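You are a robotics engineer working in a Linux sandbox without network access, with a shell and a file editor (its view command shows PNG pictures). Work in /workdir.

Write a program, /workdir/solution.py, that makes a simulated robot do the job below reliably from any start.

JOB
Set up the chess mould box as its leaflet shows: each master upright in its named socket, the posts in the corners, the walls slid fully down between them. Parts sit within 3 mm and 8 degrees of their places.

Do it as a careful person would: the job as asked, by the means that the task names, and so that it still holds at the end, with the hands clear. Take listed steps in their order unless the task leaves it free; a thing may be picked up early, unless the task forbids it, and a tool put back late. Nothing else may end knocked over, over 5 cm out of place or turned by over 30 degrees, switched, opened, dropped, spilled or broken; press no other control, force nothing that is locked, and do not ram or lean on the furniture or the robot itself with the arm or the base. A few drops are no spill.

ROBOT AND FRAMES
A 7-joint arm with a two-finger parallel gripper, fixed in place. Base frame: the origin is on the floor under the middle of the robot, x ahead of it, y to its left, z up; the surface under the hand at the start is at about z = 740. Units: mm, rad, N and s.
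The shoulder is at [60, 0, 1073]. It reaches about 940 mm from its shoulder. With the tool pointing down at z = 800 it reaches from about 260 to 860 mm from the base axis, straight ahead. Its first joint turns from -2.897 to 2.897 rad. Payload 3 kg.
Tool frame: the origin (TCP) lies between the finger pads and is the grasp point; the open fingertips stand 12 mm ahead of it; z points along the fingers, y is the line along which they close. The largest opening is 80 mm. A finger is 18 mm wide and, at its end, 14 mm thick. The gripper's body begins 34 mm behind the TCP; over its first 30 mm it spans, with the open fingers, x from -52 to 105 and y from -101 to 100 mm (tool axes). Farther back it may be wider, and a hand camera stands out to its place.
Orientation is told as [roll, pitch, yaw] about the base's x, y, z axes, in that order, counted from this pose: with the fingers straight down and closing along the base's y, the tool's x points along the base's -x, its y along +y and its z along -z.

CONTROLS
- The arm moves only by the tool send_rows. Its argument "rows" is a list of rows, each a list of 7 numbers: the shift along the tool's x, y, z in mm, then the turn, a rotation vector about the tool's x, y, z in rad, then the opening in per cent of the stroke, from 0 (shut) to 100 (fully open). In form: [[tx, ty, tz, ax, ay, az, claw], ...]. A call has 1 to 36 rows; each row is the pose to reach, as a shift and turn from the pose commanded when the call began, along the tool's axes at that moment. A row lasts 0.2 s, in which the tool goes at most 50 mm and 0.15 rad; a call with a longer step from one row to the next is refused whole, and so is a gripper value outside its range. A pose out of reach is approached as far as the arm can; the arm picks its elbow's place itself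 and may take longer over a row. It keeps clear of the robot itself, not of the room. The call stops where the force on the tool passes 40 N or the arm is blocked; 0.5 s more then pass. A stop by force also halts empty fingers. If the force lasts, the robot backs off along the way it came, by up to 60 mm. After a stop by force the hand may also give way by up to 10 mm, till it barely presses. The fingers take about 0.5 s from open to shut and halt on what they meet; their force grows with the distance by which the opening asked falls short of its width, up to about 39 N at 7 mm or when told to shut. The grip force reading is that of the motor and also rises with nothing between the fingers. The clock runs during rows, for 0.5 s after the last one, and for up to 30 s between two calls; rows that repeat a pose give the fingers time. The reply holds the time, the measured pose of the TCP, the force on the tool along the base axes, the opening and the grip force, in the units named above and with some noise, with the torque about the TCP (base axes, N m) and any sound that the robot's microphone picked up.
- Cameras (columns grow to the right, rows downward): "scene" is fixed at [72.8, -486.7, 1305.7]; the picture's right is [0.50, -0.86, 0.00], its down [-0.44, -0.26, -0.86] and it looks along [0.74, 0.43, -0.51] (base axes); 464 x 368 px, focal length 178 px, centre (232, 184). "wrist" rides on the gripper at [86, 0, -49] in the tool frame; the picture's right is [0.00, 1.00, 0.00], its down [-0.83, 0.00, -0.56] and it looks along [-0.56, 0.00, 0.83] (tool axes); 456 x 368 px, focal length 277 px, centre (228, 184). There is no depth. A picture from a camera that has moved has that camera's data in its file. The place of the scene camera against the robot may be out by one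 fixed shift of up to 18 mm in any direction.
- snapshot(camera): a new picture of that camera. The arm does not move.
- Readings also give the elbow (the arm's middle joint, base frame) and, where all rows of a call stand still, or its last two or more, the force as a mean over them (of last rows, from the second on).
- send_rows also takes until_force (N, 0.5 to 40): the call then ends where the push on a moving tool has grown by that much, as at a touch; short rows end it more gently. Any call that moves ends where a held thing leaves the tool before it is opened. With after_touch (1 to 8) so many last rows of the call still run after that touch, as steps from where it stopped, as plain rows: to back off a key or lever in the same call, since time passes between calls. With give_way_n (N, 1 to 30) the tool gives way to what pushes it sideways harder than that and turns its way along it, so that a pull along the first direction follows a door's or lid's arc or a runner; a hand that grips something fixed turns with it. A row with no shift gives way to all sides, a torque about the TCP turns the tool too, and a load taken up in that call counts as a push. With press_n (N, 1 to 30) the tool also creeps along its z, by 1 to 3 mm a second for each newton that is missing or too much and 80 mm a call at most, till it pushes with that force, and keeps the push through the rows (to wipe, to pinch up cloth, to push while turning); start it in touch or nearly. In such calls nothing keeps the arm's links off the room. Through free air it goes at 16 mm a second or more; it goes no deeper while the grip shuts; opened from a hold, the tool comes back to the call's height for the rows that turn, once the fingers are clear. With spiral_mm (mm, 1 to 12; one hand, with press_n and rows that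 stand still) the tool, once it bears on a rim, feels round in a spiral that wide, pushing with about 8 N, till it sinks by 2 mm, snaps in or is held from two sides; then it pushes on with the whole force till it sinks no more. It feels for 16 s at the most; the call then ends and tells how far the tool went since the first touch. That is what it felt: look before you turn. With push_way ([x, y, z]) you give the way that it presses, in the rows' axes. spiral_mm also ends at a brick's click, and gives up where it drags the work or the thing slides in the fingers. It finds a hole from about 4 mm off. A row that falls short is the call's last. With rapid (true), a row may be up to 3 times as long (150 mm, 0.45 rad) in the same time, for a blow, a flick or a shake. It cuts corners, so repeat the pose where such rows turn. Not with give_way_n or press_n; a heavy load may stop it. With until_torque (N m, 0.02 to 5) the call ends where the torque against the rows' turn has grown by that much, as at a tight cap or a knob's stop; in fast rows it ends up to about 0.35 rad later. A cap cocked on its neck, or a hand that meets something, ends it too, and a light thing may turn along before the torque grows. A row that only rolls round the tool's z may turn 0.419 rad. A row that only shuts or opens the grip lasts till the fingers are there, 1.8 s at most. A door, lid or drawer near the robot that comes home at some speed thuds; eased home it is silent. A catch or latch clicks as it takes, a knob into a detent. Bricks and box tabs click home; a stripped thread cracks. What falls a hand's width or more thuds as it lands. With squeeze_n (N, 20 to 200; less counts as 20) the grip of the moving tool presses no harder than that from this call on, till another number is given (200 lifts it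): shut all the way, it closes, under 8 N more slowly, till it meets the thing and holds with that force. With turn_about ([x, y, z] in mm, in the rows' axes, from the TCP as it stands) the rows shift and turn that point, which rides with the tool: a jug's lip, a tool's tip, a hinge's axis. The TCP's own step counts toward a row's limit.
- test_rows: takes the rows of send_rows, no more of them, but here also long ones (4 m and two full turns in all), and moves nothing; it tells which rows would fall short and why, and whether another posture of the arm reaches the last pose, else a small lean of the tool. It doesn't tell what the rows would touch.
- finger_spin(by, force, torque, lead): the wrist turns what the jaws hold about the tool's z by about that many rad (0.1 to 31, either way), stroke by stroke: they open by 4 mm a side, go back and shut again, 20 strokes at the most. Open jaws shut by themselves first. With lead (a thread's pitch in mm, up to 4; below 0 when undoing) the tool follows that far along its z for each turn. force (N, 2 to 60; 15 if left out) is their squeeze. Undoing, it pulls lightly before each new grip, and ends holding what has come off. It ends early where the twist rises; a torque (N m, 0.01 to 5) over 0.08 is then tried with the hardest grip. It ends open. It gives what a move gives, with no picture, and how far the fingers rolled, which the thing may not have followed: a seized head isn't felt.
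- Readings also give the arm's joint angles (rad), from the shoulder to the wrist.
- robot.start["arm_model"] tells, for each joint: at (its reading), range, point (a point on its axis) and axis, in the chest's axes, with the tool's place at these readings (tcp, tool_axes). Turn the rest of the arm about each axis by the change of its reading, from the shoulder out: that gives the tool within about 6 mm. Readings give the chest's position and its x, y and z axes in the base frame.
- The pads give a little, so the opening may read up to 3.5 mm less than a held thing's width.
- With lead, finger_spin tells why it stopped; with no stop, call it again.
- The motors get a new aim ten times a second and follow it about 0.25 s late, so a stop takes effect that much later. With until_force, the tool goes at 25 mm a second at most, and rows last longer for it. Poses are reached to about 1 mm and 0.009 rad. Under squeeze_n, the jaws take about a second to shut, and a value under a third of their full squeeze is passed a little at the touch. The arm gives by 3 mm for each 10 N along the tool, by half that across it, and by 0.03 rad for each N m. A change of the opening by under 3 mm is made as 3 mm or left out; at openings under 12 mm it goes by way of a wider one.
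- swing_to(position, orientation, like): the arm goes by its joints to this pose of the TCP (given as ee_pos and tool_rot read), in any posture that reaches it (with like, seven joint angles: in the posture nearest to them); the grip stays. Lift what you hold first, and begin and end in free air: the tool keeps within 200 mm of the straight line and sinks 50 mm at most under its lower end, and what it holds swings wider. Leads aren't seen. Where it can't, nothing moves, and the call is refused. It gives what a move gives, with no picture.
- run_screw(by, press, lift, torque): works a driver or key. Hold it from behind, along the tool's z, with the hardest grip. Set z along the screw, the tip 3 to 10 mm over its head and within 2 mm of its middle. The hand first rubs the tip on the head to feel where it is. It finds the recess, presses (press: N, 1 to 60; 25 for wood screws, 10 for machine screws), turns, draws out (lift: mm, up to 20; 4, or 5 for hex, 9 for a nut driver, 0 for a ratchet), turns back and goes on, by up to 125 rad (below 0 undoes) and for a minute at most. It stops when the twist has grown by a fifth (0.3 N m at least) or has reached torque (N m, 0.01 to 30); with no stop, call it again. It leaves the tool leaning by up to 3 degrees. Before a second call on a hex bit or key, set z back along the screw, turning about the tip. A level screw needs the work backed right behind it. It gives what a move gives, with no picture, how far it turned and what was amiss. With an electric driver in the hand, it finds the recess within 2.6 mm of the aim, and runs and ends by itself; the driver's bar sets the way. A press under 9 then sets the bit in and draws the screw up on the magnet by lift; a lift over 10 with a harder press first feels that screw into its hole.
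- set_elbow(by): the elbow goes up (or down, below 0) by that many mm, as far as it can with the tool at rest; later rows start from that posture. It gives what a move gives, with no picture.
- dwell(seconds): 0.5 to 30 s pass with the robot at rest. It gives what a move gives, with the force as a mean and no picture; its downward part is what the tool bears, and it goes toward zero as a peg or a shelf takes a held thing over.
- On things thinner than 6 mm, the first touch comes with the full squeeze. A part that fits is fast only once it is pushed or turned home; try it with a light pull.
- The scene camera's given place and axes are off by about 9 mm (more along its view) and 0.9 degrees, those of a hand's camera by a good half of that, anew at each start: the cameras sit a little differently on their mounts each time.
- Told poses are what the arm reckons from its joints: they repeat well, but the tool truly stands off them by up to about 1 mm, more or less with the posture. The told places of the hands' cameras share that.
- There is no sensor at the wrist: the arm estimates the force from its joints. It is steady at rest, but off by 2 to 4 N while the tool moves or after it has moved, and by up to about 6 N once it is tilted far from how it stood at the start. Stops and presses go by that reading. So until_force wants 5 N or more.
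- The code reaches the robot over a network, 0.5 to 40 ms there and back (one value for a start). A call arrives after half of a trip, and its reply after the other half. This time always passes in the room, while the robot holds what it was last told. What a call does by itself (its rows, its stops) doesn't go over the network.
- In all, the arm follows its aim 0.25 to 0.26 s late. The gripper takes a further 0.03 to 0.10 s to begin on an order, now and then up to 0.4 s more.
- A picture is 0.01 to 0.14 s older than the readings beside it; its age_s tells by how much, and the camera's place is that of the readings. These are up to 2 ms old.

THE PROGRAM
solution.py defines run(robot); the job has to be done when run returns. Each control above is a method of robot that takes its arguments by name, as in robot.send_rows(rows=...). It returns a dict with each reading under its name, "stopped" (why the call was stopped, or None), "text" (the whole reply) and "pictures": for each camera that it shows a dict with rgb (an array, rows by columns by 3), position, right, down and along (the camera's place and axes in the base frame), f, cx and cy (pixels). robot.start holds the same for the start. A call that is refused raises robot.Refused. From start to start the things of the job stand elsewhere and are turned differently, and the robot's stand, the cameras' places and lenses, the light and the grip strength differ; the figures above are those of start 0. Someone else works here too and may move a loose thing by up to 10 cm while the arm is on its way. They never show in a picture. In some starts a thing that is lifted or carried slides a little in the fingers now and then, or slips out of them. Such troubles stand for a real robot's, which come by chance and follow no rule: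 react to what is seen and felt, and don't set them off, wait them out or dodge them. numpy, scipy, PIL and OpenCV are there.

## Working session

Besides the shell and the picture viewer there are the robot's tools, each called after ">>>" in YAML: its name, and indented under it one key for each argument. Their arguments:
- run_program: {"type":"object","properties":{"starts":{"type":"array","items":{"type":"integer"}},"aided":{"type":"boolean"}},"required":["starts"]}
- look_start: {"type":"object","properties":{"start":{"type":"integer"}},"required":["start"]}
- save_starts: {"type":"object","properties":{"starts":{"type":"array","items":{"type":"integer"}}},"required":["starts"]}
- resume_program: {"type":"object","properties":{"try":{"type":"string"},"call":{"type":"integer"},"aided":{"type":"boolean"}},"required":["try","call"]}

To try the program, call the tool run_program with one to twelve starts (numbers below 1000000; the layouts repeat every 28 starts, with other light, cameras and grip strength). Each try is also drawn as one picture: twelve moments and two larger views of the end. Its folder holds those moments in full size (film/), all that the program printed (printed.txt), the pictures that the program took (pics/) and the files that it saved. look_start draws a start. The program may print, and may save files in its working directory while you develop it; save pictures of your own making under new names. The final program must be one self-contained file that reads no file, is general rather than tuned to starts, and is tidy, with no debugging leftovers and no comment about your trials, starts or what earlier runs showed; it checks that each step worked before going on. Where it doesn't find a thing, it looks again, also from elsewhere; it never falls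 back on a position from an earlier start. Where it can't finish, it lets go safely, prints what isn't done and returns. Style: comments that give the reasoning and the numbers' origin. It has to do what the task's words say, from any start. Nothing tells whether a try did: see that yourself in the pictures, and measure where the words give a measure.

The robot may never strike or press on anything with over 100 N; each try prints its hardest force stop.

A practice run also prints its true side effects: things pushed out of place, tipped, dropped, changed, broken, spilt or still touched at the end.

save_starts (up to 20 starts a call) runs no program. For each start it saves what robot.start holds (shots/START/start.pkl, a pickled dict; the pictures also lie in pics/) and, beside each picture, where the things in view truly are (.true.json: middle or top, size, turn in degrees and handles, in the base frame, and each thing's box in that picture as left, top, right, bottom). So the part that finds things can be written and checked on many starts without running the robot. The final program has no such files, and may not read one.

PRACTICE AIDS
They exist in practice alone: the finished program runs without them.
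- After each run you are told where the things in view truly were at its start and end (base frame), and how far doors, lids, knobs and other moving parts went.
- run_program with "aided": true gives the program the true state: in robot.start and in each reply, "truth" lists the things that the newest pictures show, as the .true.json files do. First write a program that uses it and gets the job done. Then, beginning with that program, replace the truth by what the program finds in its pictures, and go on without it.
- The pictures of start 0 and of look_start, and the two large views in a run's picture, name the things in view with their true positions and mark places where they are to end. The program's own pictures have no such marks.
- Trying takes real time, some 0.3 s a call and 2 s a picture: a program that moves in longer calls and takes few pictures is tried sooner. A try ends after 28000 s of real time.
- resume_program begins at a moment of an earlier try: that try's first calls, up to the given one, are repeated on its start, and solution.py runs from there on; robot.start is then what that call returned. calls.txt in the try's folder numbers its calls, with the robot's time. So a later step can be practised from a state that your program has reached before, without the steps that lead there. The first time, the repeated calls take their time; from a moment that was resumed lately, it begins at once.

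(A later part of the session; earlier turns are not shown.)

```bash
cd /workdir && cat build.sh && wc -l src/*.py debug.py dev.py
```

```text
#!/bin/bash
# ./build.sh [extra files]: final = src only; practice = src + debug.py
cd /workdir; cat src/[1-8]*.py "$@" > solution.py; python3 -m py_compile solution.py
  126 src/10_shapes.py
  232 src/20_vision.py
  160 src/25_search.py
  104 src/30_arm.py
   99 src/40_plan.py
  220 src/50_kit.py
  324 src/60_job.py
   64 debug.py
   36 dev.py
 1365 total
```

```bash
cd /workdir && cat src/10_shapes.py src/20_vision.py
```

```text
"""Sets up the chess mould box: masters into their sockets, then the posts, then the walls.

The program keeps a model of the parts board and fits it to the hand camera's pictures.
Every part is looked for, gripped, checked in the hand, carried low round whatever stands
on the board, seated by feel and checked again. Units are mm, N and degrees.

Unless said otherwise, places are in the board's frame: the origin is the middle of the
mould base's top face, x points away from the robot, y to the left and z up.
"""
import functools
import re

import cv2
import numpy as np
from scipy import ndimage, sparse
from scipy.sparse.csgraph import dijkstra
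from scipy.spatial.transform import Rotation

# ---------------------------------------------------------------------------- geometry

UP = np.array([0.0, 0.0, 1.0])


def turn(axis, degrees):
    return Rotation.from_euler(axis, degrees, degrees=True).as_matrix()


def unit(v):
    return v / np.maximum(np.linalg.norm(v, axis=-1, keepdims=True), 1e-9)


def angle(a, b):
    """The angle between two orientations."""
    return np.degrees(Rotation.from_matrix(a.T @ b).magnitude())


def heading(v):
    return np.degrees(np.arctan2(v[1], v[0]))


def down(yaw=0.0, lean=0.0):
    """The tool pointing down; a positive lean tips the fingers away from the camera."""
    return turn('z', yaw) @ turn('y', -lean) @ np.diag([-1.0, 1.0, -1.0])


class Pose:
    """A rigid placement. Calling it maps points out of its own frame."""

    def __init__(self, p=(0, 0, 0), R=np.eye(3)):
        self.p, self.R = np.array(p, float), np.array(R, float)

    def __call__(self, points):
        return np.asarray(points, float) @ self.R.T + self.p

    def __mul__(self, other):
        return Pose(self(other.p), self.R @ other.R)

    def inv(self):
        return Pose(-self.R.T @ self.p, self.R.T)

    def shifted(self, by):
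        return Pose(self.p + by, self.R)

    def nudged(self, twist, about):
        """Shifted by twist[:3] and turned by the rotation vector twist[3:] about a point."""
        R = Rotation.from_rotvec(twist[3:]).as_matrix()
        return Pose(about + R @ (self.p - about) + twist[:3], R @ self.R)

    @property
    def tilt(self):
        return np.degrees(np.arccos(np.clip(self.R[2, 2], -1, 1)))


# ----------------------------------------------------------------------------- the kit
# The kit's sizes were measured in close-up pictures of it. Where it and its parts stand
# is found anew every time.

TABLE_Z, BOARD_Z, CLEAT_Z, SOCKET_Z, HOLE_Z, POST_TOP_Z = -25.0, -16.0, -4.0, -5.0, -12.0, 76.0
BOARD_X, BOARD_Y = (-130.0, 180.0), (-380.0, 380.0)
BASE_X, BASE_Y = 76.0, 102.0                # half sizes
POST_X, POST_Y = 56.0, 82.0                 # the middles of the corner holes
RACKS_Y = (-160.0, -215.0, -270.0, -325.0)
LEAFLET_X = 188.0                           # the leaflet stands behind the board and leans back
# The sockets as the base's lettering names them, in the order of the leaflet's steps.
SOCKETS = {'queen': (22, -46), 'king': (22, 0), 'bishop': (22, 46),
           'knight': (-22, -46), 'pawn': (-22, 0), 'rook': (-22, 46)}
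WALLS = ('long', 'short')


def box(x, y, z):
    return np.array([(a, b, c) for a in x for b in y for c in z], float)


def lathe(foot, *upper):
    """A turned piece from (radius, height) pairs; all masters have the same kind of foot."""
    profile = [(foot - 1, 0), (foot, 1), (foot, 6.7), (0.82 * foot, 10), (0.6 * foot, 13), *upper]
    a = np.linspace(0, 2 * np.pi, 40, endpoint=False)
    rings = [np.c_[r * np.cos(a), r * np.sin(a), np.full(len(a), z)] for r, z in profile]
    return [np.vstack(rings[:4])] + [np.vstack(pair) for pair in zip(rings[3:], rings[4:])]


def slab(half, *outline):
    return np.array([(x, y, z) for x in (-half, half) for y, z in outline], float)


# Each part is a list of convex pieces, with the origin under the middle of its foot.
SHAPES = {
    'king': lathe(16, (6, 40), (10.6, 40.3), (10.6, 42.3), (6.2, 43.5), (9.6, 54.7), (1.6, 57))
    + [box((-1.5, 1.5), (-1.6, 1.6), (56, 67.5)), box((-1.5, 1.5), (-4.8, 4.8), (61.3, 64.5))],
    'queen': lathe(15, (5.4, 38.5), (9.9, 39), (9.9, 41), (6, 42), (9, 54), (8.6, 55.5), (2, 57),
                   (1.5, 60)),
    'bishop': lathe(13.5, (5.2, 31), (8.7, 31.3), (8.7, 33.5), (4.5, 34.5), (7, 41), (2, 50), (1.8, 53)),
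    'rook': lathe(13, (7.8, 31), (10.2, 34), (10.2, 44.5)),
    'pawn': lathe(11.5, (4.6, 23), (7.8, 24), (7.8, 26), (4.2, 26.9), (6.2, 29.3), (6.9, 32.3),
                  (6.2, 35.3), (3.8, 38.1), (0.5, 39.2)),
    'knight': lathe(14, (8.8, 15.5))
    + [slab(5, (6, 16), (5, 27), (2, 33), (-7, 40), (-9.5, 27), (-8, 16)),
       slab(5, (2, 33), (10, 32), (11, 37), (2, 46), (-3, 46), (-7, 40)),
       slab(2, (1.5, 46), (-0.5, 50), (-2.5, 46))],
    'post': [box((sx * 3, sx * 10), (sy * 3, sy * 10), (0, 88)) for sx in (-1, 1) for sy in (-1, 1)]
    + [box((-5, 5), (-5, 5), (0, 88))],
    'long': [box((-76.5, 76.5), (-2.5, 2.5), (0, 78))],
    'short': [box((-50.5, 50.5), (-2.5, 2.5), (0, 78))],
}
CORNERS = {kind: np.vstack(pieces) for kind, pieces in SHAPES.items()}
HEIGHT = {kind: points[:, 2].max() for kind, points in CORNERS.items()}


# ------------------------------------------------------------------------------ seeing

# Where the hand camera is said to sit in the tool's frame (from the robot's data sheet).
MOUNT = Pose([86.0, 0.0, -49.3], np.array([[0, 1, 0], [-0.8269, 0, -0.5623], [-0.5623, 0, 0.8269]]).T)


def fingers(opening):
    """Both fingers as convex pieces in the tool's frame: the pad and the slanted link above it."""
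    pad = box((-9, 9), (0, 14), (-10, 12))
    link = np.vstack([box((-9, 9), (1, 14), (-9,)), box((-12, 12), (18, 42), (-40,))])
    return [(piece + [0, opening / 2, 0]) * [1, side, 1] for piece in (pad, link) for side in (1, -1)]


class View:
    """A picture with its camera. `frame` maps the robot's frame to the one that is worked in."""

    def __init__(self, picture, frame=Pose(), correction=Pose(), opening=None):
        u, _, v = np.linalg.svd(np.array([picture['right'], picture['down'], picture['along']]).T)
        self.told = frame * Pose(picture['position'], u @ v)
        self.camera = self.told * correction
        self.tool = self.told * MOUNT.inv()
        self.f, self.centre = picture['f'], np.array([picture['cx'], picture['cy']]) - 0.5
        self.rgb = np.asarray(picture['rgb'], np.float32)
        self.hand = [] if opening is None else [self.tool(piece) for piece in fingers(opening)]
        self.looks_like = {}

    def project(self, points, camera=None):
        camera = camera or self.camera
        local = (points - camera.p) @ camera.R
        return local[..., :2] / np.maximum(local[..., 2:], 1.0) * self.f + self.centre

    def depth(self, points):
        return (points - self.camera.p) @ self.camera.R[:, 2]

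    def nearest(self, pieces):
        """For each pixel, how near the hand or one of these convex pieces comes to the camera."""
        image = np.full(self.rgb.shape[:2], 1e4, np.float32)
        for piece in sorted(self.hand + pieces, key=lambda piece: -self.depth(piece).mean()):
            if self.depth(piece).min() > 5:
                hull = cv2.convexHull(np.rint(self.project(piece)).astype(np.int32))
                cv2.fillConvexPoly(image, hull, float(self.depth(piece).mean()))
        image = cv2.erode(image, np.ones((5, 5)))
        image[:3] = image[-3:] = image[:, :3] = image[:, -3:] = 0
        return image


def sample(image, uv):
    """The image's values at these pixel positions; zero outside."""
    shape = uv.shape[:-1]
    flat = np.asarray(uv, np.float32).reshape(-1, 2)
    rows = np.resize(flat, (len(flat) // 1024 + 1, 1024, 2))
    values = cv2.remap(image, rows, None, cv2.INTER_LINEAR)
    return values.reshape(-1, *image.shape[2:])[:len(flat)].reshape(*shape, *image.shape[2:])


def along_edges(view, starts, ends, spacing):
    """Points about `spacing` pixels apart on these lines, with the lines' normals in the picture."""
    step = view.project(ends) - view.project(starts)
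    length = np.minimum(np.linalg.norm(step, axis=1), 600)
    total = np.cumsum(length)
    marks = np.arange(spacing / 2, total[-1], spacing)
    k = np.searchsorted(total, marks)
    part = 1 - (total[k] - marks) / length[k]
    return starts[k] + part[:, None] * (ends - starts)[k], unit(step[k])[:, ::-1] * [1, -1], k


def outline(view, kind, pose, spacing=3.0):
    """Points on the part's silhouette (in the part's frame) and its outward normals in the picture."""
    pieces = [pose(piece) for piece in SHAPES[kind]]
    flat = [view.project(piece).astype(np.float32) for piece in pieces]
    hulls = [cv2.convexHull(uv, returnPoints=False)[:, 0] for uv in flat]
    starts = np.vstack([piece[hull] for piece, hull in zip(pieces, hulls)])
    ends = np.vstack([piece[np.roll(hull, -1)] for piece, hull in zip(pieces, hulls)])
    points, normals, _ = along_edges(view, starts, ends, spacing)
    beyond = view.project(points) + 0.4 * normals
    free = np.ones(len(points), bool)
    for uv, hull in zip(flat, hulls):
        a = uv[hull]
        out = (np.roll(a, -1, 0) - a)[:, ::-1] * [1, -1]
        free &= (beyond @ out.T > (a * out).sum(1)).any(1)
    return pose.inv()(points[free]), normals[free]


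def rectangle(x, y, half_x, half_y, z):
    return np.array([(x + a * half_x, y + b * half_y, z) for a, b in ((1, 1), (1, -1), (-1, -1), (-1, 1))])


# The base's rim, its four holes and its yellow label, which is the only one brighter inside.
BASE_MARKS = np.array([rectangle(0, 0, BASE_X, BASE_Y, 0)]
                      + [rectangle(a * POST_X, b * POST_Y, 10.4, 10.4, 0) for a in (1, -1) for b in (1, -1)]
                      + [rectangle(-68, 0, 5.1, 30.1, 0.9)])


def base_marks(view, pose):
    """Like outline, for the base; the normals point from dark to bright."""
    starts, ends = pose(BASE_MARKS.reshape(-1, 3)), pose(np.roll(BASE_MARKS, -1, 1).reshape(-1, 3))
    points, normals, k = along_edges(view, starts, ends, 4.0)
    facing = (np.cross(UP, ends - starts)[k] * (view.camera.p - points)).sum(1) > 0
    keep = ~((k < 4) & facing)          # where the side shows, the rim is dark on dark
    normals[k >= 20] *= -1
    return pose.inv()(points[keep]), normals[keep]


def nearest_edges(view, uv, normals, window, kind):
    """Offsets along the normals to the likeliest edge within the window, and how clear it is."""
    s = np.arange(-window - 3, window + 3.1, 0.5)
    line = uv[:, None] + normals[:, None] * s[:, None]
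    aside = normals[:, None, ::-1] * [1, -1]
    colours = (sample(view.rgb, line - aside) + sample(view.rgb, line) + sample(view.rgb, line + aside)) / 3
    slope = 2 * ndimage.gaussian_filter1d(colours, 1.3, axis=1, order=1)
    if kind == 'base':
        strength = np.maximum(slope.mean(2), 0)
        warm = np.log((colours[..., 0] + 5) / (colours[..., 2] + 5))     # wood is warm even in shadow
        fitting = np.clip((0.42 - np.roll(warm, 5, 1)) / 0.2, 0.03, 1)
    else:
        strength = np.sqrt((slope ** 2).mean(2))
        like = sample(view.looks_like[kind], line)
        fitting = np.clip(0.3 + np.roll(like, 4, 1) - 0.8 * np.roll(like, -4, 1), 0.03, 1)
    peak = (strength >= np.roll(strength, 1, 1)) & (strength > np.roll(strength, -1, 1)) & (abs(s) <= window)
    merit = peak * fitting * strength ** 2 / (strength ** 2 + 25)
    i = (merit * np.exp(-0.5 * (s / window) ** 2)).argmax(1).clip(1, len(s) - 2)
    a, b, c = (strength[np.arange(len(i)), i + d] for d in (-1, 0, 1))
    offset = s[i] + 0.25 * np.clip((a - c) / np.minimum(a - 2 * b + c, -1e-6), -2, 2)
    return offset, merit[np.arange(len(i)), i]


def match_edges(view, kind, pose, window, nearest):
    """The visible model points, their normals, the edges found for them and those edges' merits."""
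    points, normals = base_marks(view, pose) if kind == 'base' else outline(view, kind, pose)
    uv = view.project(pose(points))
    seen = (view.depth(pose(points)) > 5) & (sample(nearest, uv) > view.depth(pose(points)) - 3)
    offset, merit = nearest_edges(view, uv[seen], normals[seen], window, kind)
    return points[seen], normals[seen], uv[seen] + offset[:, None] * normals[seen], merit


def solve(misfit, x, weight, scale):
    """Robust least squares; x is in standard deviations, which keeps unseen directions at zero."""
    slopes = np.array([(misfit(x + 1e-3 * e) - misfit(x)) / 1e-3 for e in np.eye(len(x))]).T
    for _ in range(4):
        r = misfit(x)
        w = weight / (1 + (r / scale) ** 2) / scale ** 2
        x = x - np.linalg.solve(slopes.T * w @ slopes + np.eye(len(x)), slopes.T * w @ r + x)
    return x


# Ways in which a fit may move a thing: twists (shift, rotation vector), each one standard deviation long.
def ways(shift, rotation, axes=np.eye(3)):
    twists = np.zeros((6, 6))
    twists[:3, :3], twists[3:, 3:] = axes * shift, axes * np.radians(rotation)
    return twists[:, twists.any(0)]


def misfits(views, matches, pose, correction=None):
    return np.concatenate([((view.project(pose(points), correction and view.told * correction) - uv) * normals).sum(1)
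                           for view, (points, normals, uv, _) in zip(views, matches)])


def fit(kind, pose, views, twists, windows=(6, 4, 2, 2), others=(), about=None):
    """Moves the model onto the pictures' edges. Gives its pose and the share of its outline that agrees."""
    about = pose([0, 0, HEIGHT.get(kind, 0) / 2]) if about is None else about
    nearest = [view.nearest(list(others)) for view in views]
    x = np.zeros(twists.shape[1])
    for window in windows:
        matches = [match_edges(view, kind, pose.nudged(twists @ x, about), window, near)
                   for view, near in zip(views, nearest)]
        merit = np.concatenate([match[3] for match in matches])
        if len(merit) < 15:
            return pose, 0.0
        x = solve(lambda x: misfits(views, matches, pose.nudged(twists @ x, about)), x, merit, window / 4)
    pose = pose.nudged(twists @ x, about)
    share = np.mean(np.exp(-misfits(views, matches, pose) ** 2 / 3) * np.minimum(merit / 0.4, 1))
    if kind != 'base':
        inside = [sample(view.looks_like[kind], uv - 2.5 * normals) for view, (_, normals, uv, _) in zip(views, matches)]
        share *= min(1, 0.2 + 1.5 * np.concatenate(inside).mean())
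    return pose, float(share)


def match_plan(view, guess, yaws, reach, cell, half):
    """Correlates a rough plan of the board with the picture, laid flat. Gives the score and the board."""
    def grid(margin):
        return np.meshgrid(*[np.arange(-h - margin, h + margin + 0.1, cell) for h in half], indexing='ij')

    x, y = grid(0)
    table = (80, 100, 85)
    plan = np.full((*x.shape, 3), table, np.float32)
    plan[(x > BOARD_X[0]) & (x < BOARD_X[1]) & (abs(y) < BOARD_Y[1])] = (210, 175, 125)
    plan[(abs(x) < BASE_X) & (abs(y) < BASE_Y)] = (62, 62, 68)
    plan[(abs(x + 68) < 5) & (abs(y) < 30)] = (200, 160, 50)
    plan[(abs(abs(x) - POST_X) < 10) & (abs(abs(y) - POST_Y) < 10)] = (35, 35, 38)
    plan[(abs(abs(x) - 44) < 3) & (abs((y + 23) % 46 - 23) < 12) & (abs(y) < 69)] = (115, 115, 118)   # lettering
    plan[(abs(x - 10) < 60) & (y < -150) & (y > -335)] = (185, 115, 60)
    x, y = grid(reach)
    results = []
    for yaw in yaws:
        pose = guess * Pose(R=turn('z', yaw))
        uv = view.project(pose(np.dstack([x, y, np.zeros(x.shape)]))).astype(np.float32)
        flat = cv2.remap(view.rgb, uv, None, cv2.INTER_LINEAR, borderValue=table)
        _, score, _, (j, i) = cv2.minMaxLoc(cv2.matchTemplate(flat, plan, cv2.TM_CCOEFF_NORMED))
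        results.append((score, pose * Pose([i * cell - reach, j * cell - reach, 0])))
    return max(results, key=lambda result: result[0])


def calibrate(close_views, all_views, base):
    """The base's pose and the camera's true seat on the hand, from pictures taken all round the base."""
    spread = np.array([20, 20, 8, 1e-3, 1e-3, 0.1, 7, 7, 7, 0.012, 0.012, 0.012])

    def unpack(x):
        return base.nudged((x * spread)[:6], base.p), Pose().nudged((x * spread)[6:], np.zeros(3))

    def adjust(x, views, matches, scale):
        merit = np.concatenate([match[3] for match in matches])
        return solve(lambda x: misfits(views, matches, *unpack(x)), x, merit, scale)

    # Until the seat is known, each picture puts the base somewhere else, so each finds its own edges.
    views, matches = [], []
    for view in close_views:
        _, own = match_plan(view, base, (-3, -1.5, 0, 1.5, 3), 30, 2, (74, 88))
        own, share = fit('base', own, [view], ways([5, 5, 8], [0.6, 0.6, 2]), (9, 6, 4, 2, 2))
        if share > 0.4:
            views.append(view)
            matches.append(match_edges(view, 'base', own, 2, view.nearest([])))
    if len(views) < 3:
        return None
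    x = adjust(adjust(np.zeros(12), views, matches, 20), views, matches, 1)
    for window in (5, 3, 2):
        for view in all_views:
            view.camera = view.told * unpack(x)[1]
        matches = [match_edges(view, 'base', unpack(x)[0], window, view.nearest([])) for view in all_views]
        x = adjust(x, all_views, matches, window / 4)
    return unpack(x)
```

```bash
cd /workdir && cat src/25_search.py src/30_arm.py
```

```text
# Each material runs from its shaded to its lit colour: log red/green, log blue/green and log
# brightness, all against the base's grey, which takes out the camera's cast and gain. The
# first number is the spread in hue. The posts are metal and mirror the wood.
BACKGROUNDS = [(0.025, (0.23, -0.33, -0.3), (0.17, -0.31, 0.3), (0.13, -0.27, 0.75)),      # board
               (0.03, (-0.05, -0.16, -0.4), (-0.08, -0.13, 0.1), (-0.08, -0.12, 0.35)),    # table
               (0.03, (0.03, -0.04, -1.0), (0.02, -0.02, -0.4), (0.0, 0.0, 0.0)),          # base
               (0.04, (0.22, -0.24, -0.8), (0.3, -0.3, -0.4), (0.3, -0.38, 0.1))]          # racks and cleats
PLASTIC = (0.07, (0.44, -0.48, -0.4), (0.48, -0.58, 0.0), (0.35, -0.42, 0.3))
COLOURS = {'long': PLASTIC, 'short': PLASTIC,
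           'post': (0.035, (0.09, -0.15, -0.6), (0.11, -0.19, 0.1), (0.09, -0.17, 0.45), (0.02, -0.03, 0.4)),
           'king': (0.035, (0.14, -0.21, -0.05), (0.05, -0.1, 0.55), (0.02, -0.06, 1.05)),
           'pawn': (0.03, (0.11, -0.16, -0.3), (0.03, -0.04, 0.15), (0.0, 0.01, 0.4), (0.0, 0.01, 0.65)),
           'queen': (0.08, (0.5, -0.13, -0.65), (0.77, -0.14, 0.0), (0.6, -0.07, 0.35)),
           'bishop': (0.05, (-0.04, 0.09, -0.5), (-0.19, 0.29, 0.0), (-0.25, 0.34, 0.45)),
           'rook': (0.07, (-0.16, -0.31, -0.55), (-0.42, -0.36, 0.0), (-0.37, -0.32, 0.4)),
           'knight': (0.08, (0.27, -0.6, -0.35), (0.23, -0.87, 0.2), (0.17, -0.87, 0.6))}


class Palette:
    """Tells, pixel by pixel, how much more a colour is like a part's than like any background's."""
    LOW, STEP, CELLS = np.array([-0.7, -1.2, -1.1]), np.array([0.02, 0.02, 0.1]), (85, 85, 24)

    def __init__(self, view, base):
        x, y = np.meshgrid(np.arange(-60.0, 60, 3), np.arange(-70.0, 70, 3))
        self.grey = np.median(sample(view.rgb, view.project(base(np.c_[x.ravel(), y.ravel(), 0 * x.ravel()]))), 0)
        cells = self.LOW + self.STEP * np.indices(self.CELLS).reshape(3, -1).T

        def likeness(spread, *colours):
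            line = np.vstack([np.linspace(a, b, 6) for a, b in zip(colours, colours[1:])])
            return np.max([(1 + (((cells - c) / [spread, spread, 0.12]) ** 2).sum(1) / 6) ** -4.5 for c in line], 0)

        rest = np.max([likeness(*colour) for colour in BACKGROUNDS], 0) + 0.01
        own = {kind: likeness(*colour) for kind, colour in COLOURS.items()}
        vivid = np.max([own[kind] for kind in ('long', 'queen', 'rook', 'knight')], 0)
        self.tables = {kind: (like / (like + rest + vivid * (vivid > like))).astype(np.float32)
                       for kind, like in own.items()}

    def sort(self, rgb):
        r, g, b = np.log((cv2.GaussianBlur(rgb, (0, 0), 0.8) + 10) / (self.grey + 10)).transpose(2, 0, 1)
        index = np.rint((np.dstack([r - g, b - g, (r + g + b) / 3]) - self.LOW) / self.STEP).astype(int)
        cell = np.ravel_multi_index(tuple(index.transpose(2, 0, 1)), self.CELLS, mode='clip')
        return {kind: table[cell] for kind, table in self.tables.items()}


# Directions spread evenly over the sphere, about 12 degrees apart.
_z, _a = np.linspace(-0.997, 0.997, 300), np.arange(300) * np.pi * (3 - 5 ** 0.5)
DIRECTIONS = np.c_[np.sqrt(1 - _z ** 2) * np.cos(_a), np.sqrt(1 - _z ** 2) * np.sin(_a), _z]


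@functools.lru_cache(maxsize=None)
def silhouettes(kind):
    """For each direction, points just inside and just outside the silhouette, from the part's middle."""
    found = []
    for direction in DIRECTIONS:
        right = unit(np.cross(UP, direction))
        lower = np.cross(-direction, right)
        view = View(dict(position=300 * direction, right=right, down=lower, along=-direction,
                         f=300, cx=0, cy=0, rgb=0))
        points, normals = outline(view, kind, Pose(-HEIGHT[kind] / 2 * UP), 2.0)
        pick = np.linspace(0, len(points) - 1, 40).astype(int)
        points, normals = points[pick] - HEIGHT[kind] / 2 * UP, normals[pick] @ [right, lower]
        found.append([points - 2 * normals, points + 2.5 * normals])
    return np.array(found, np.float32)


def coverage(kind, middles, rotations, views, images):
    """For many poses at once: how well the part's colour fills the silhouette and stops at it."""
    total = 0
    for view, image in zip(views, images):
        toward = np.einsum('nij,ni->nj', rotations, view.camera.p - middles)
        points = silhouettes(kind)[(toward @ DIRECTIONS.T).argmax(1)].reshape(len(middles), -1, 3)
        values = sample(image, view.project(points @ rotations.transpose(0, 2, 1) + middles[:, None]))
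        total = total + values[:, :40].mean(1) - 0.7 * values[:, 40:].mean(1)
    return total / len(views)


def ground(x, y):
    """The height of the table, the board or the base at these places."""
    on_board = (x > BOARD_X[0]) & (x < BOARD_X[1]) & (abs(y) < BOARD_Y[1])
    return np.where((abs(x) < BASE_X) & (abs(y) < BASE_Y), 0.0, np.where(on_board, BOARD_Z, TABLE_Z))


def colour_evidence(kind, views, others):
    """Per picture: above zero where it shows the part's colour, and zero where something known is."""
    return [np.where(view.nearest(others) < 1e4, 0, view.looks_like[kind] - 0.25).astype(np.float32) for view in views]


def anneal(kind, middles, rotations, twists, views, images):
    """Keeps the best poses and shakes them ever less. Gives a few distinct ones, the best first."""
    rng = np.random.default_rng(0)
    for size in (5, 4, 3, 2.5, 2, 1.5, 1, 0.7, 0):
        blurred = [cv2.GaussianBlur(image, (0, 0), 0.3 + 0.4 * size) for image in images]
        best = np.argsort(-coverage(kind, middles, rotations, views, blurred))[:200]
        noise = size * rng.normal(size=(1600, twists.shape[1])) @ twists.T
        noise[:200] = 0
        middles = np.tile(middles[best], (8, 1)) + noise[:, :3]
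        rotations = Rotation.from_rotvec(noise[:, 3:]).as_matrix() @ np.tile(rotations[best], (8, 1, 1))
    poses = []
    for middle, R in zip(middles[:200], rotations):
        pose = Pose(middle - HEIGHT[kind] / 2 * R[:, 2], R)
        if len(poses) < 4 and all(np.linalg.norm(pose.p - other.p) > 8 for other in poses):
            poses.append(pose)
    return poses


def search(kind, views, others, around, radius, upright):
    """Likely poses of a part within the radius, standing or in any attitude."""
    rng = np.random.default_rng(0)
    images = colour_evidence(kind, views, others)
    x, y = np.mgrid[-radius:radius:4, -radius:radius:4].reshape(2, -1) + np.reshape(around[:2], (2, 1))
    x, y = x[x < LEAFLET_X + 20], y[x < LEAFLET_X + 20]
    heights = [HEIGHT[kind] / 2] if upright else [3, 10, 18, 27, 38, 50]
    middles = np.vstack([np.c_[x, y, ground(x, y) + height] for height in heights])
    blurred = [cv2.GaussianBlur(image, (0, 0), 6 if kind in WALLS else 2) for image in images]
    evidence = sum(sample(image, view.project(middles)) for view, image in zip(views, blurred))
    middles = middles[np.argsort(-evidence)[:400 if kind in SOCKETS else 1200]]
    count = 24000 if kind in WALLS or not upright else 4000
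    middles = middles[rng.integers(len(middles), size=count)]
    turns = rng.uniform(0, 360, (count, 3))
    # Most things that have fallen stand or lie; some lean.
    turns[:, 1] = 0 if upright else np.choose(rng.integers(4, size=count), [0, 90, 95, turns[:, 1] / 2.6])
    if kind in WALLS:
        turns[:, 2] = 90 * (turns[:, 2] < 300)
    twists = ways([0.7, 0.7, 0], [0, 0, 2]) if upright else ways([0.7, 0.7, 0.4], [2, 2, 2])
    return anneal(kind, middles, Rotation.from_euler('ZYZ', turns, degrees=True).as_matrix(), twists, views, images)


def search_in_hand(kind, pose, view, others):
    """Likely poses of a part that has slid or swung between the fingers."""
    twists = ways([0.5, 0, 0.8], [0, 1.2, 0], view.tool.R)
    noise = 12 * np.random.default_rng(0).normal(size=(6000, 3)) @ twists.T
    middles = pose([0, 0, HEIGHT[kind] / 2]) + noise[:, :3] - 8 * UP
    rotations = Rotation.from_rotvec(noise[:, 3:]).as_matrix() @ pose.R
    return anneal(kind, middles, rotations, twists, [view], colour_evidence(kind, [view], others))


def spun(pose, degrees):
    return pose * Pose(R=turn('z', degrees))


def best_fit(kind, poses, views, twists, others, windows=(5, 3, 2)):
    return max((fit(kind, pose, views, twists, windows, others) for pose in poses), key=lambda result: result[1])


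def fit_with_spin(kind, pose, views, twists, others):
    """The turn about its own axis changes a part's outline little, so several are tried."""
    spins = {'knight': range(0, 360, 30), 'post': range(0, 90, 15)}.get(kind, [0])
    return best_fit(kind, [spun(pose, spin) for spin in spins], views, twists, others)


def spin_of_cross(pose, view):
    """The king turned so that the arms of its cross lie on the edges in a close picture."""
    def agreement(pose):
        points, normals = outline(view, 'king', pose, 1.0)
        arms = points[:, 2] > 60
        offset, merit = nearest_edges(view, view.project(pose(points[arms])), normals[arms], 4, 'king')
        return np.mean(merit * np.exp(-offset ** 2 / 4))
    return max((spun(pose, spin) for spin in range(0, 180, 3)), key=agreement)


# ------------------------------------------------------------------------------ moving

class Trouble(Exception):
    """A step did not go as planned; the program looks again and replans."""


class Dropped(Trouble):
    """The part has left the fingers."""


class Arm:
    """Sends the tool to poses given in the working frame."""
    SHOULDER = np.array([60.0, 0.0, 1073.0])

    def __init__(self, robot):
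        self.robot, self.frame, self.correction = robot, Pose(), Pose()
        self.read(robot.start)
        self.aim, self.claw = self.measured, self.opening

    def read(self, reply):
        self.measured = Pose(reply['ee_pos'], Rotation.from_euler('xyz', reply['tool_rot']).as_matrix() @ down())
        self.opening = reply['opening']

    @property
    def tool(self):
        return self.frame * self.aim

    def bearing(self, point):
        """The direction from the shoulder to a point, as a yaw in the working frame."""
        return heading(point - self.frame(self.SHOULDER))

    def yaw(self, tool):
        """The tool's yaw, counted so that the last joint's dead zone is never crossed."""
        middle = self.bearing(tool.p) + 42
        return middle + (heading(tool.R[:, 1]) - 90 - middle + 180) % 360 - 180

    def reaches(self, tool):
        """The last joint's range, and the stretch from the shoulder to the wrist, which lies 207 mm
        behind the TCP and 88 mm to its side."""
        flange = tool([0, 0, -207]) - self.frame(self.SHOULDER)
        stretch = np.linalg.norm(flange) - 88 * np.linalg.norm(np.cross(unit(flange), tool.R[:, 2]))
        return -112 < self.yaw(tool) - self.bearing(tool.p) < 195 and 250 < stretch < 700

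    def between(self, a, b, share):
        yaws = self.yaw(a), self.yaw(b)
        first, last = turn('z', -yaws[0]) @ a.R, turn('z', -yaws[1]) @ b.R
        lean = Rotation.from_rotvec(share * Rotation.from_matrix(last @ first.T).as_rotvec()).as_matrix() @ first
        return Pose(a.p + share * (b.p - a.p), turn('z', yaws[0] + share * (yaws[1] - yaws[0])) @ lean)

    def send(self, poses, **how):
        """One call. Tells whether it ended early at a touch; any other stop is a Trouble."""
        rows = []
        for pose in poses:
            step = self.tool.inv() * pose
            rows.append([*step.p.tolist(), *Rotation.from_matrix(step.R).as_rotvec().tolist(), min(self.claw / 0.8, 100)])
        reply = self.robot.send_rows(rows=rows, **how)
        self.read(reply)
        stop = reply['stopped'] or ''
        if 'lies on the row' in stop:                   # a touch leaves the aim where the tool got to
            row = int(re.search(r'row (\d+)', stop).group(1))
            a, b = ([self.tool] + poses)[row - 1:row + 1]
            share = (self.frame(self.measured.p) - a.p) @ (b.p - a.p) / max((b.p - a.p) @ (b.p - a.p), 1e-6)
            self.aim = self.frame.inv() * self.between(a, b, np.clip(share, 0, 1))
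        else:
            self.aim = self.measured if stop or 'press_n' in how else self.frame.inv() * poses[-1]
        short = np.linalg.norm(self.aim.p - self.measured.p) > 8
        if short:
            self.aim = self.measured
        if 'left the tool' in stop:
            raise Dropped('the part slipped out of the fingers')
        if 'press_n' in how or 'as much as was asked' in stop:
            return True
        if stop or short:
            raise Trouble(stop or 'the arm fell short')
        return False

    def move(self, goal, speed=200.0, guard=None):
        """A straight move that ends at rest. With a guard in N, tells whether it touched something."""
        start = self.tool
        swing = abs(self.yaw(goal) - self.yaw(start)) + angle(turn('z', -self.yaw(start)) @ start.R,
                                                               turn('z', -self.yaw(goal)) @ goal.R)
        count = int(max(np.linalg.norm(goal.p - start.p) / (0.2 * speed), swing / min(7, speed / 8))) + 1
        poses = [self.between(start, goal, (k + 1) / count) for k in range(count)]
        how = {'until_force': guard} if guard else {}
        while len(poses) > 24:                          # keeps each call's turn under half a circle
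            if self.send(poses[:20], **how):
                return True
            del poses[:20]
        return self.send(poses + [goal] * 2, **how)

    def ease(self, goal, speed=40.0):
        """A guarded move on which nothing should be met."""
        if self.move(goal, speed, guard=9):
            self.move(self.tool.shifted(-3 * unit(goal.p - self.tool.p)), 20)
            raise Trouble('something was in the way')

    def grip(self, opening):
        self.claw = float(opening)
        self.send([self.tool] * 3)

    def look(self):
        return View(self.robot.snapshot(camera='wrist')['pictures']['wrist'], self.frame, self.correction, self.opening)
```

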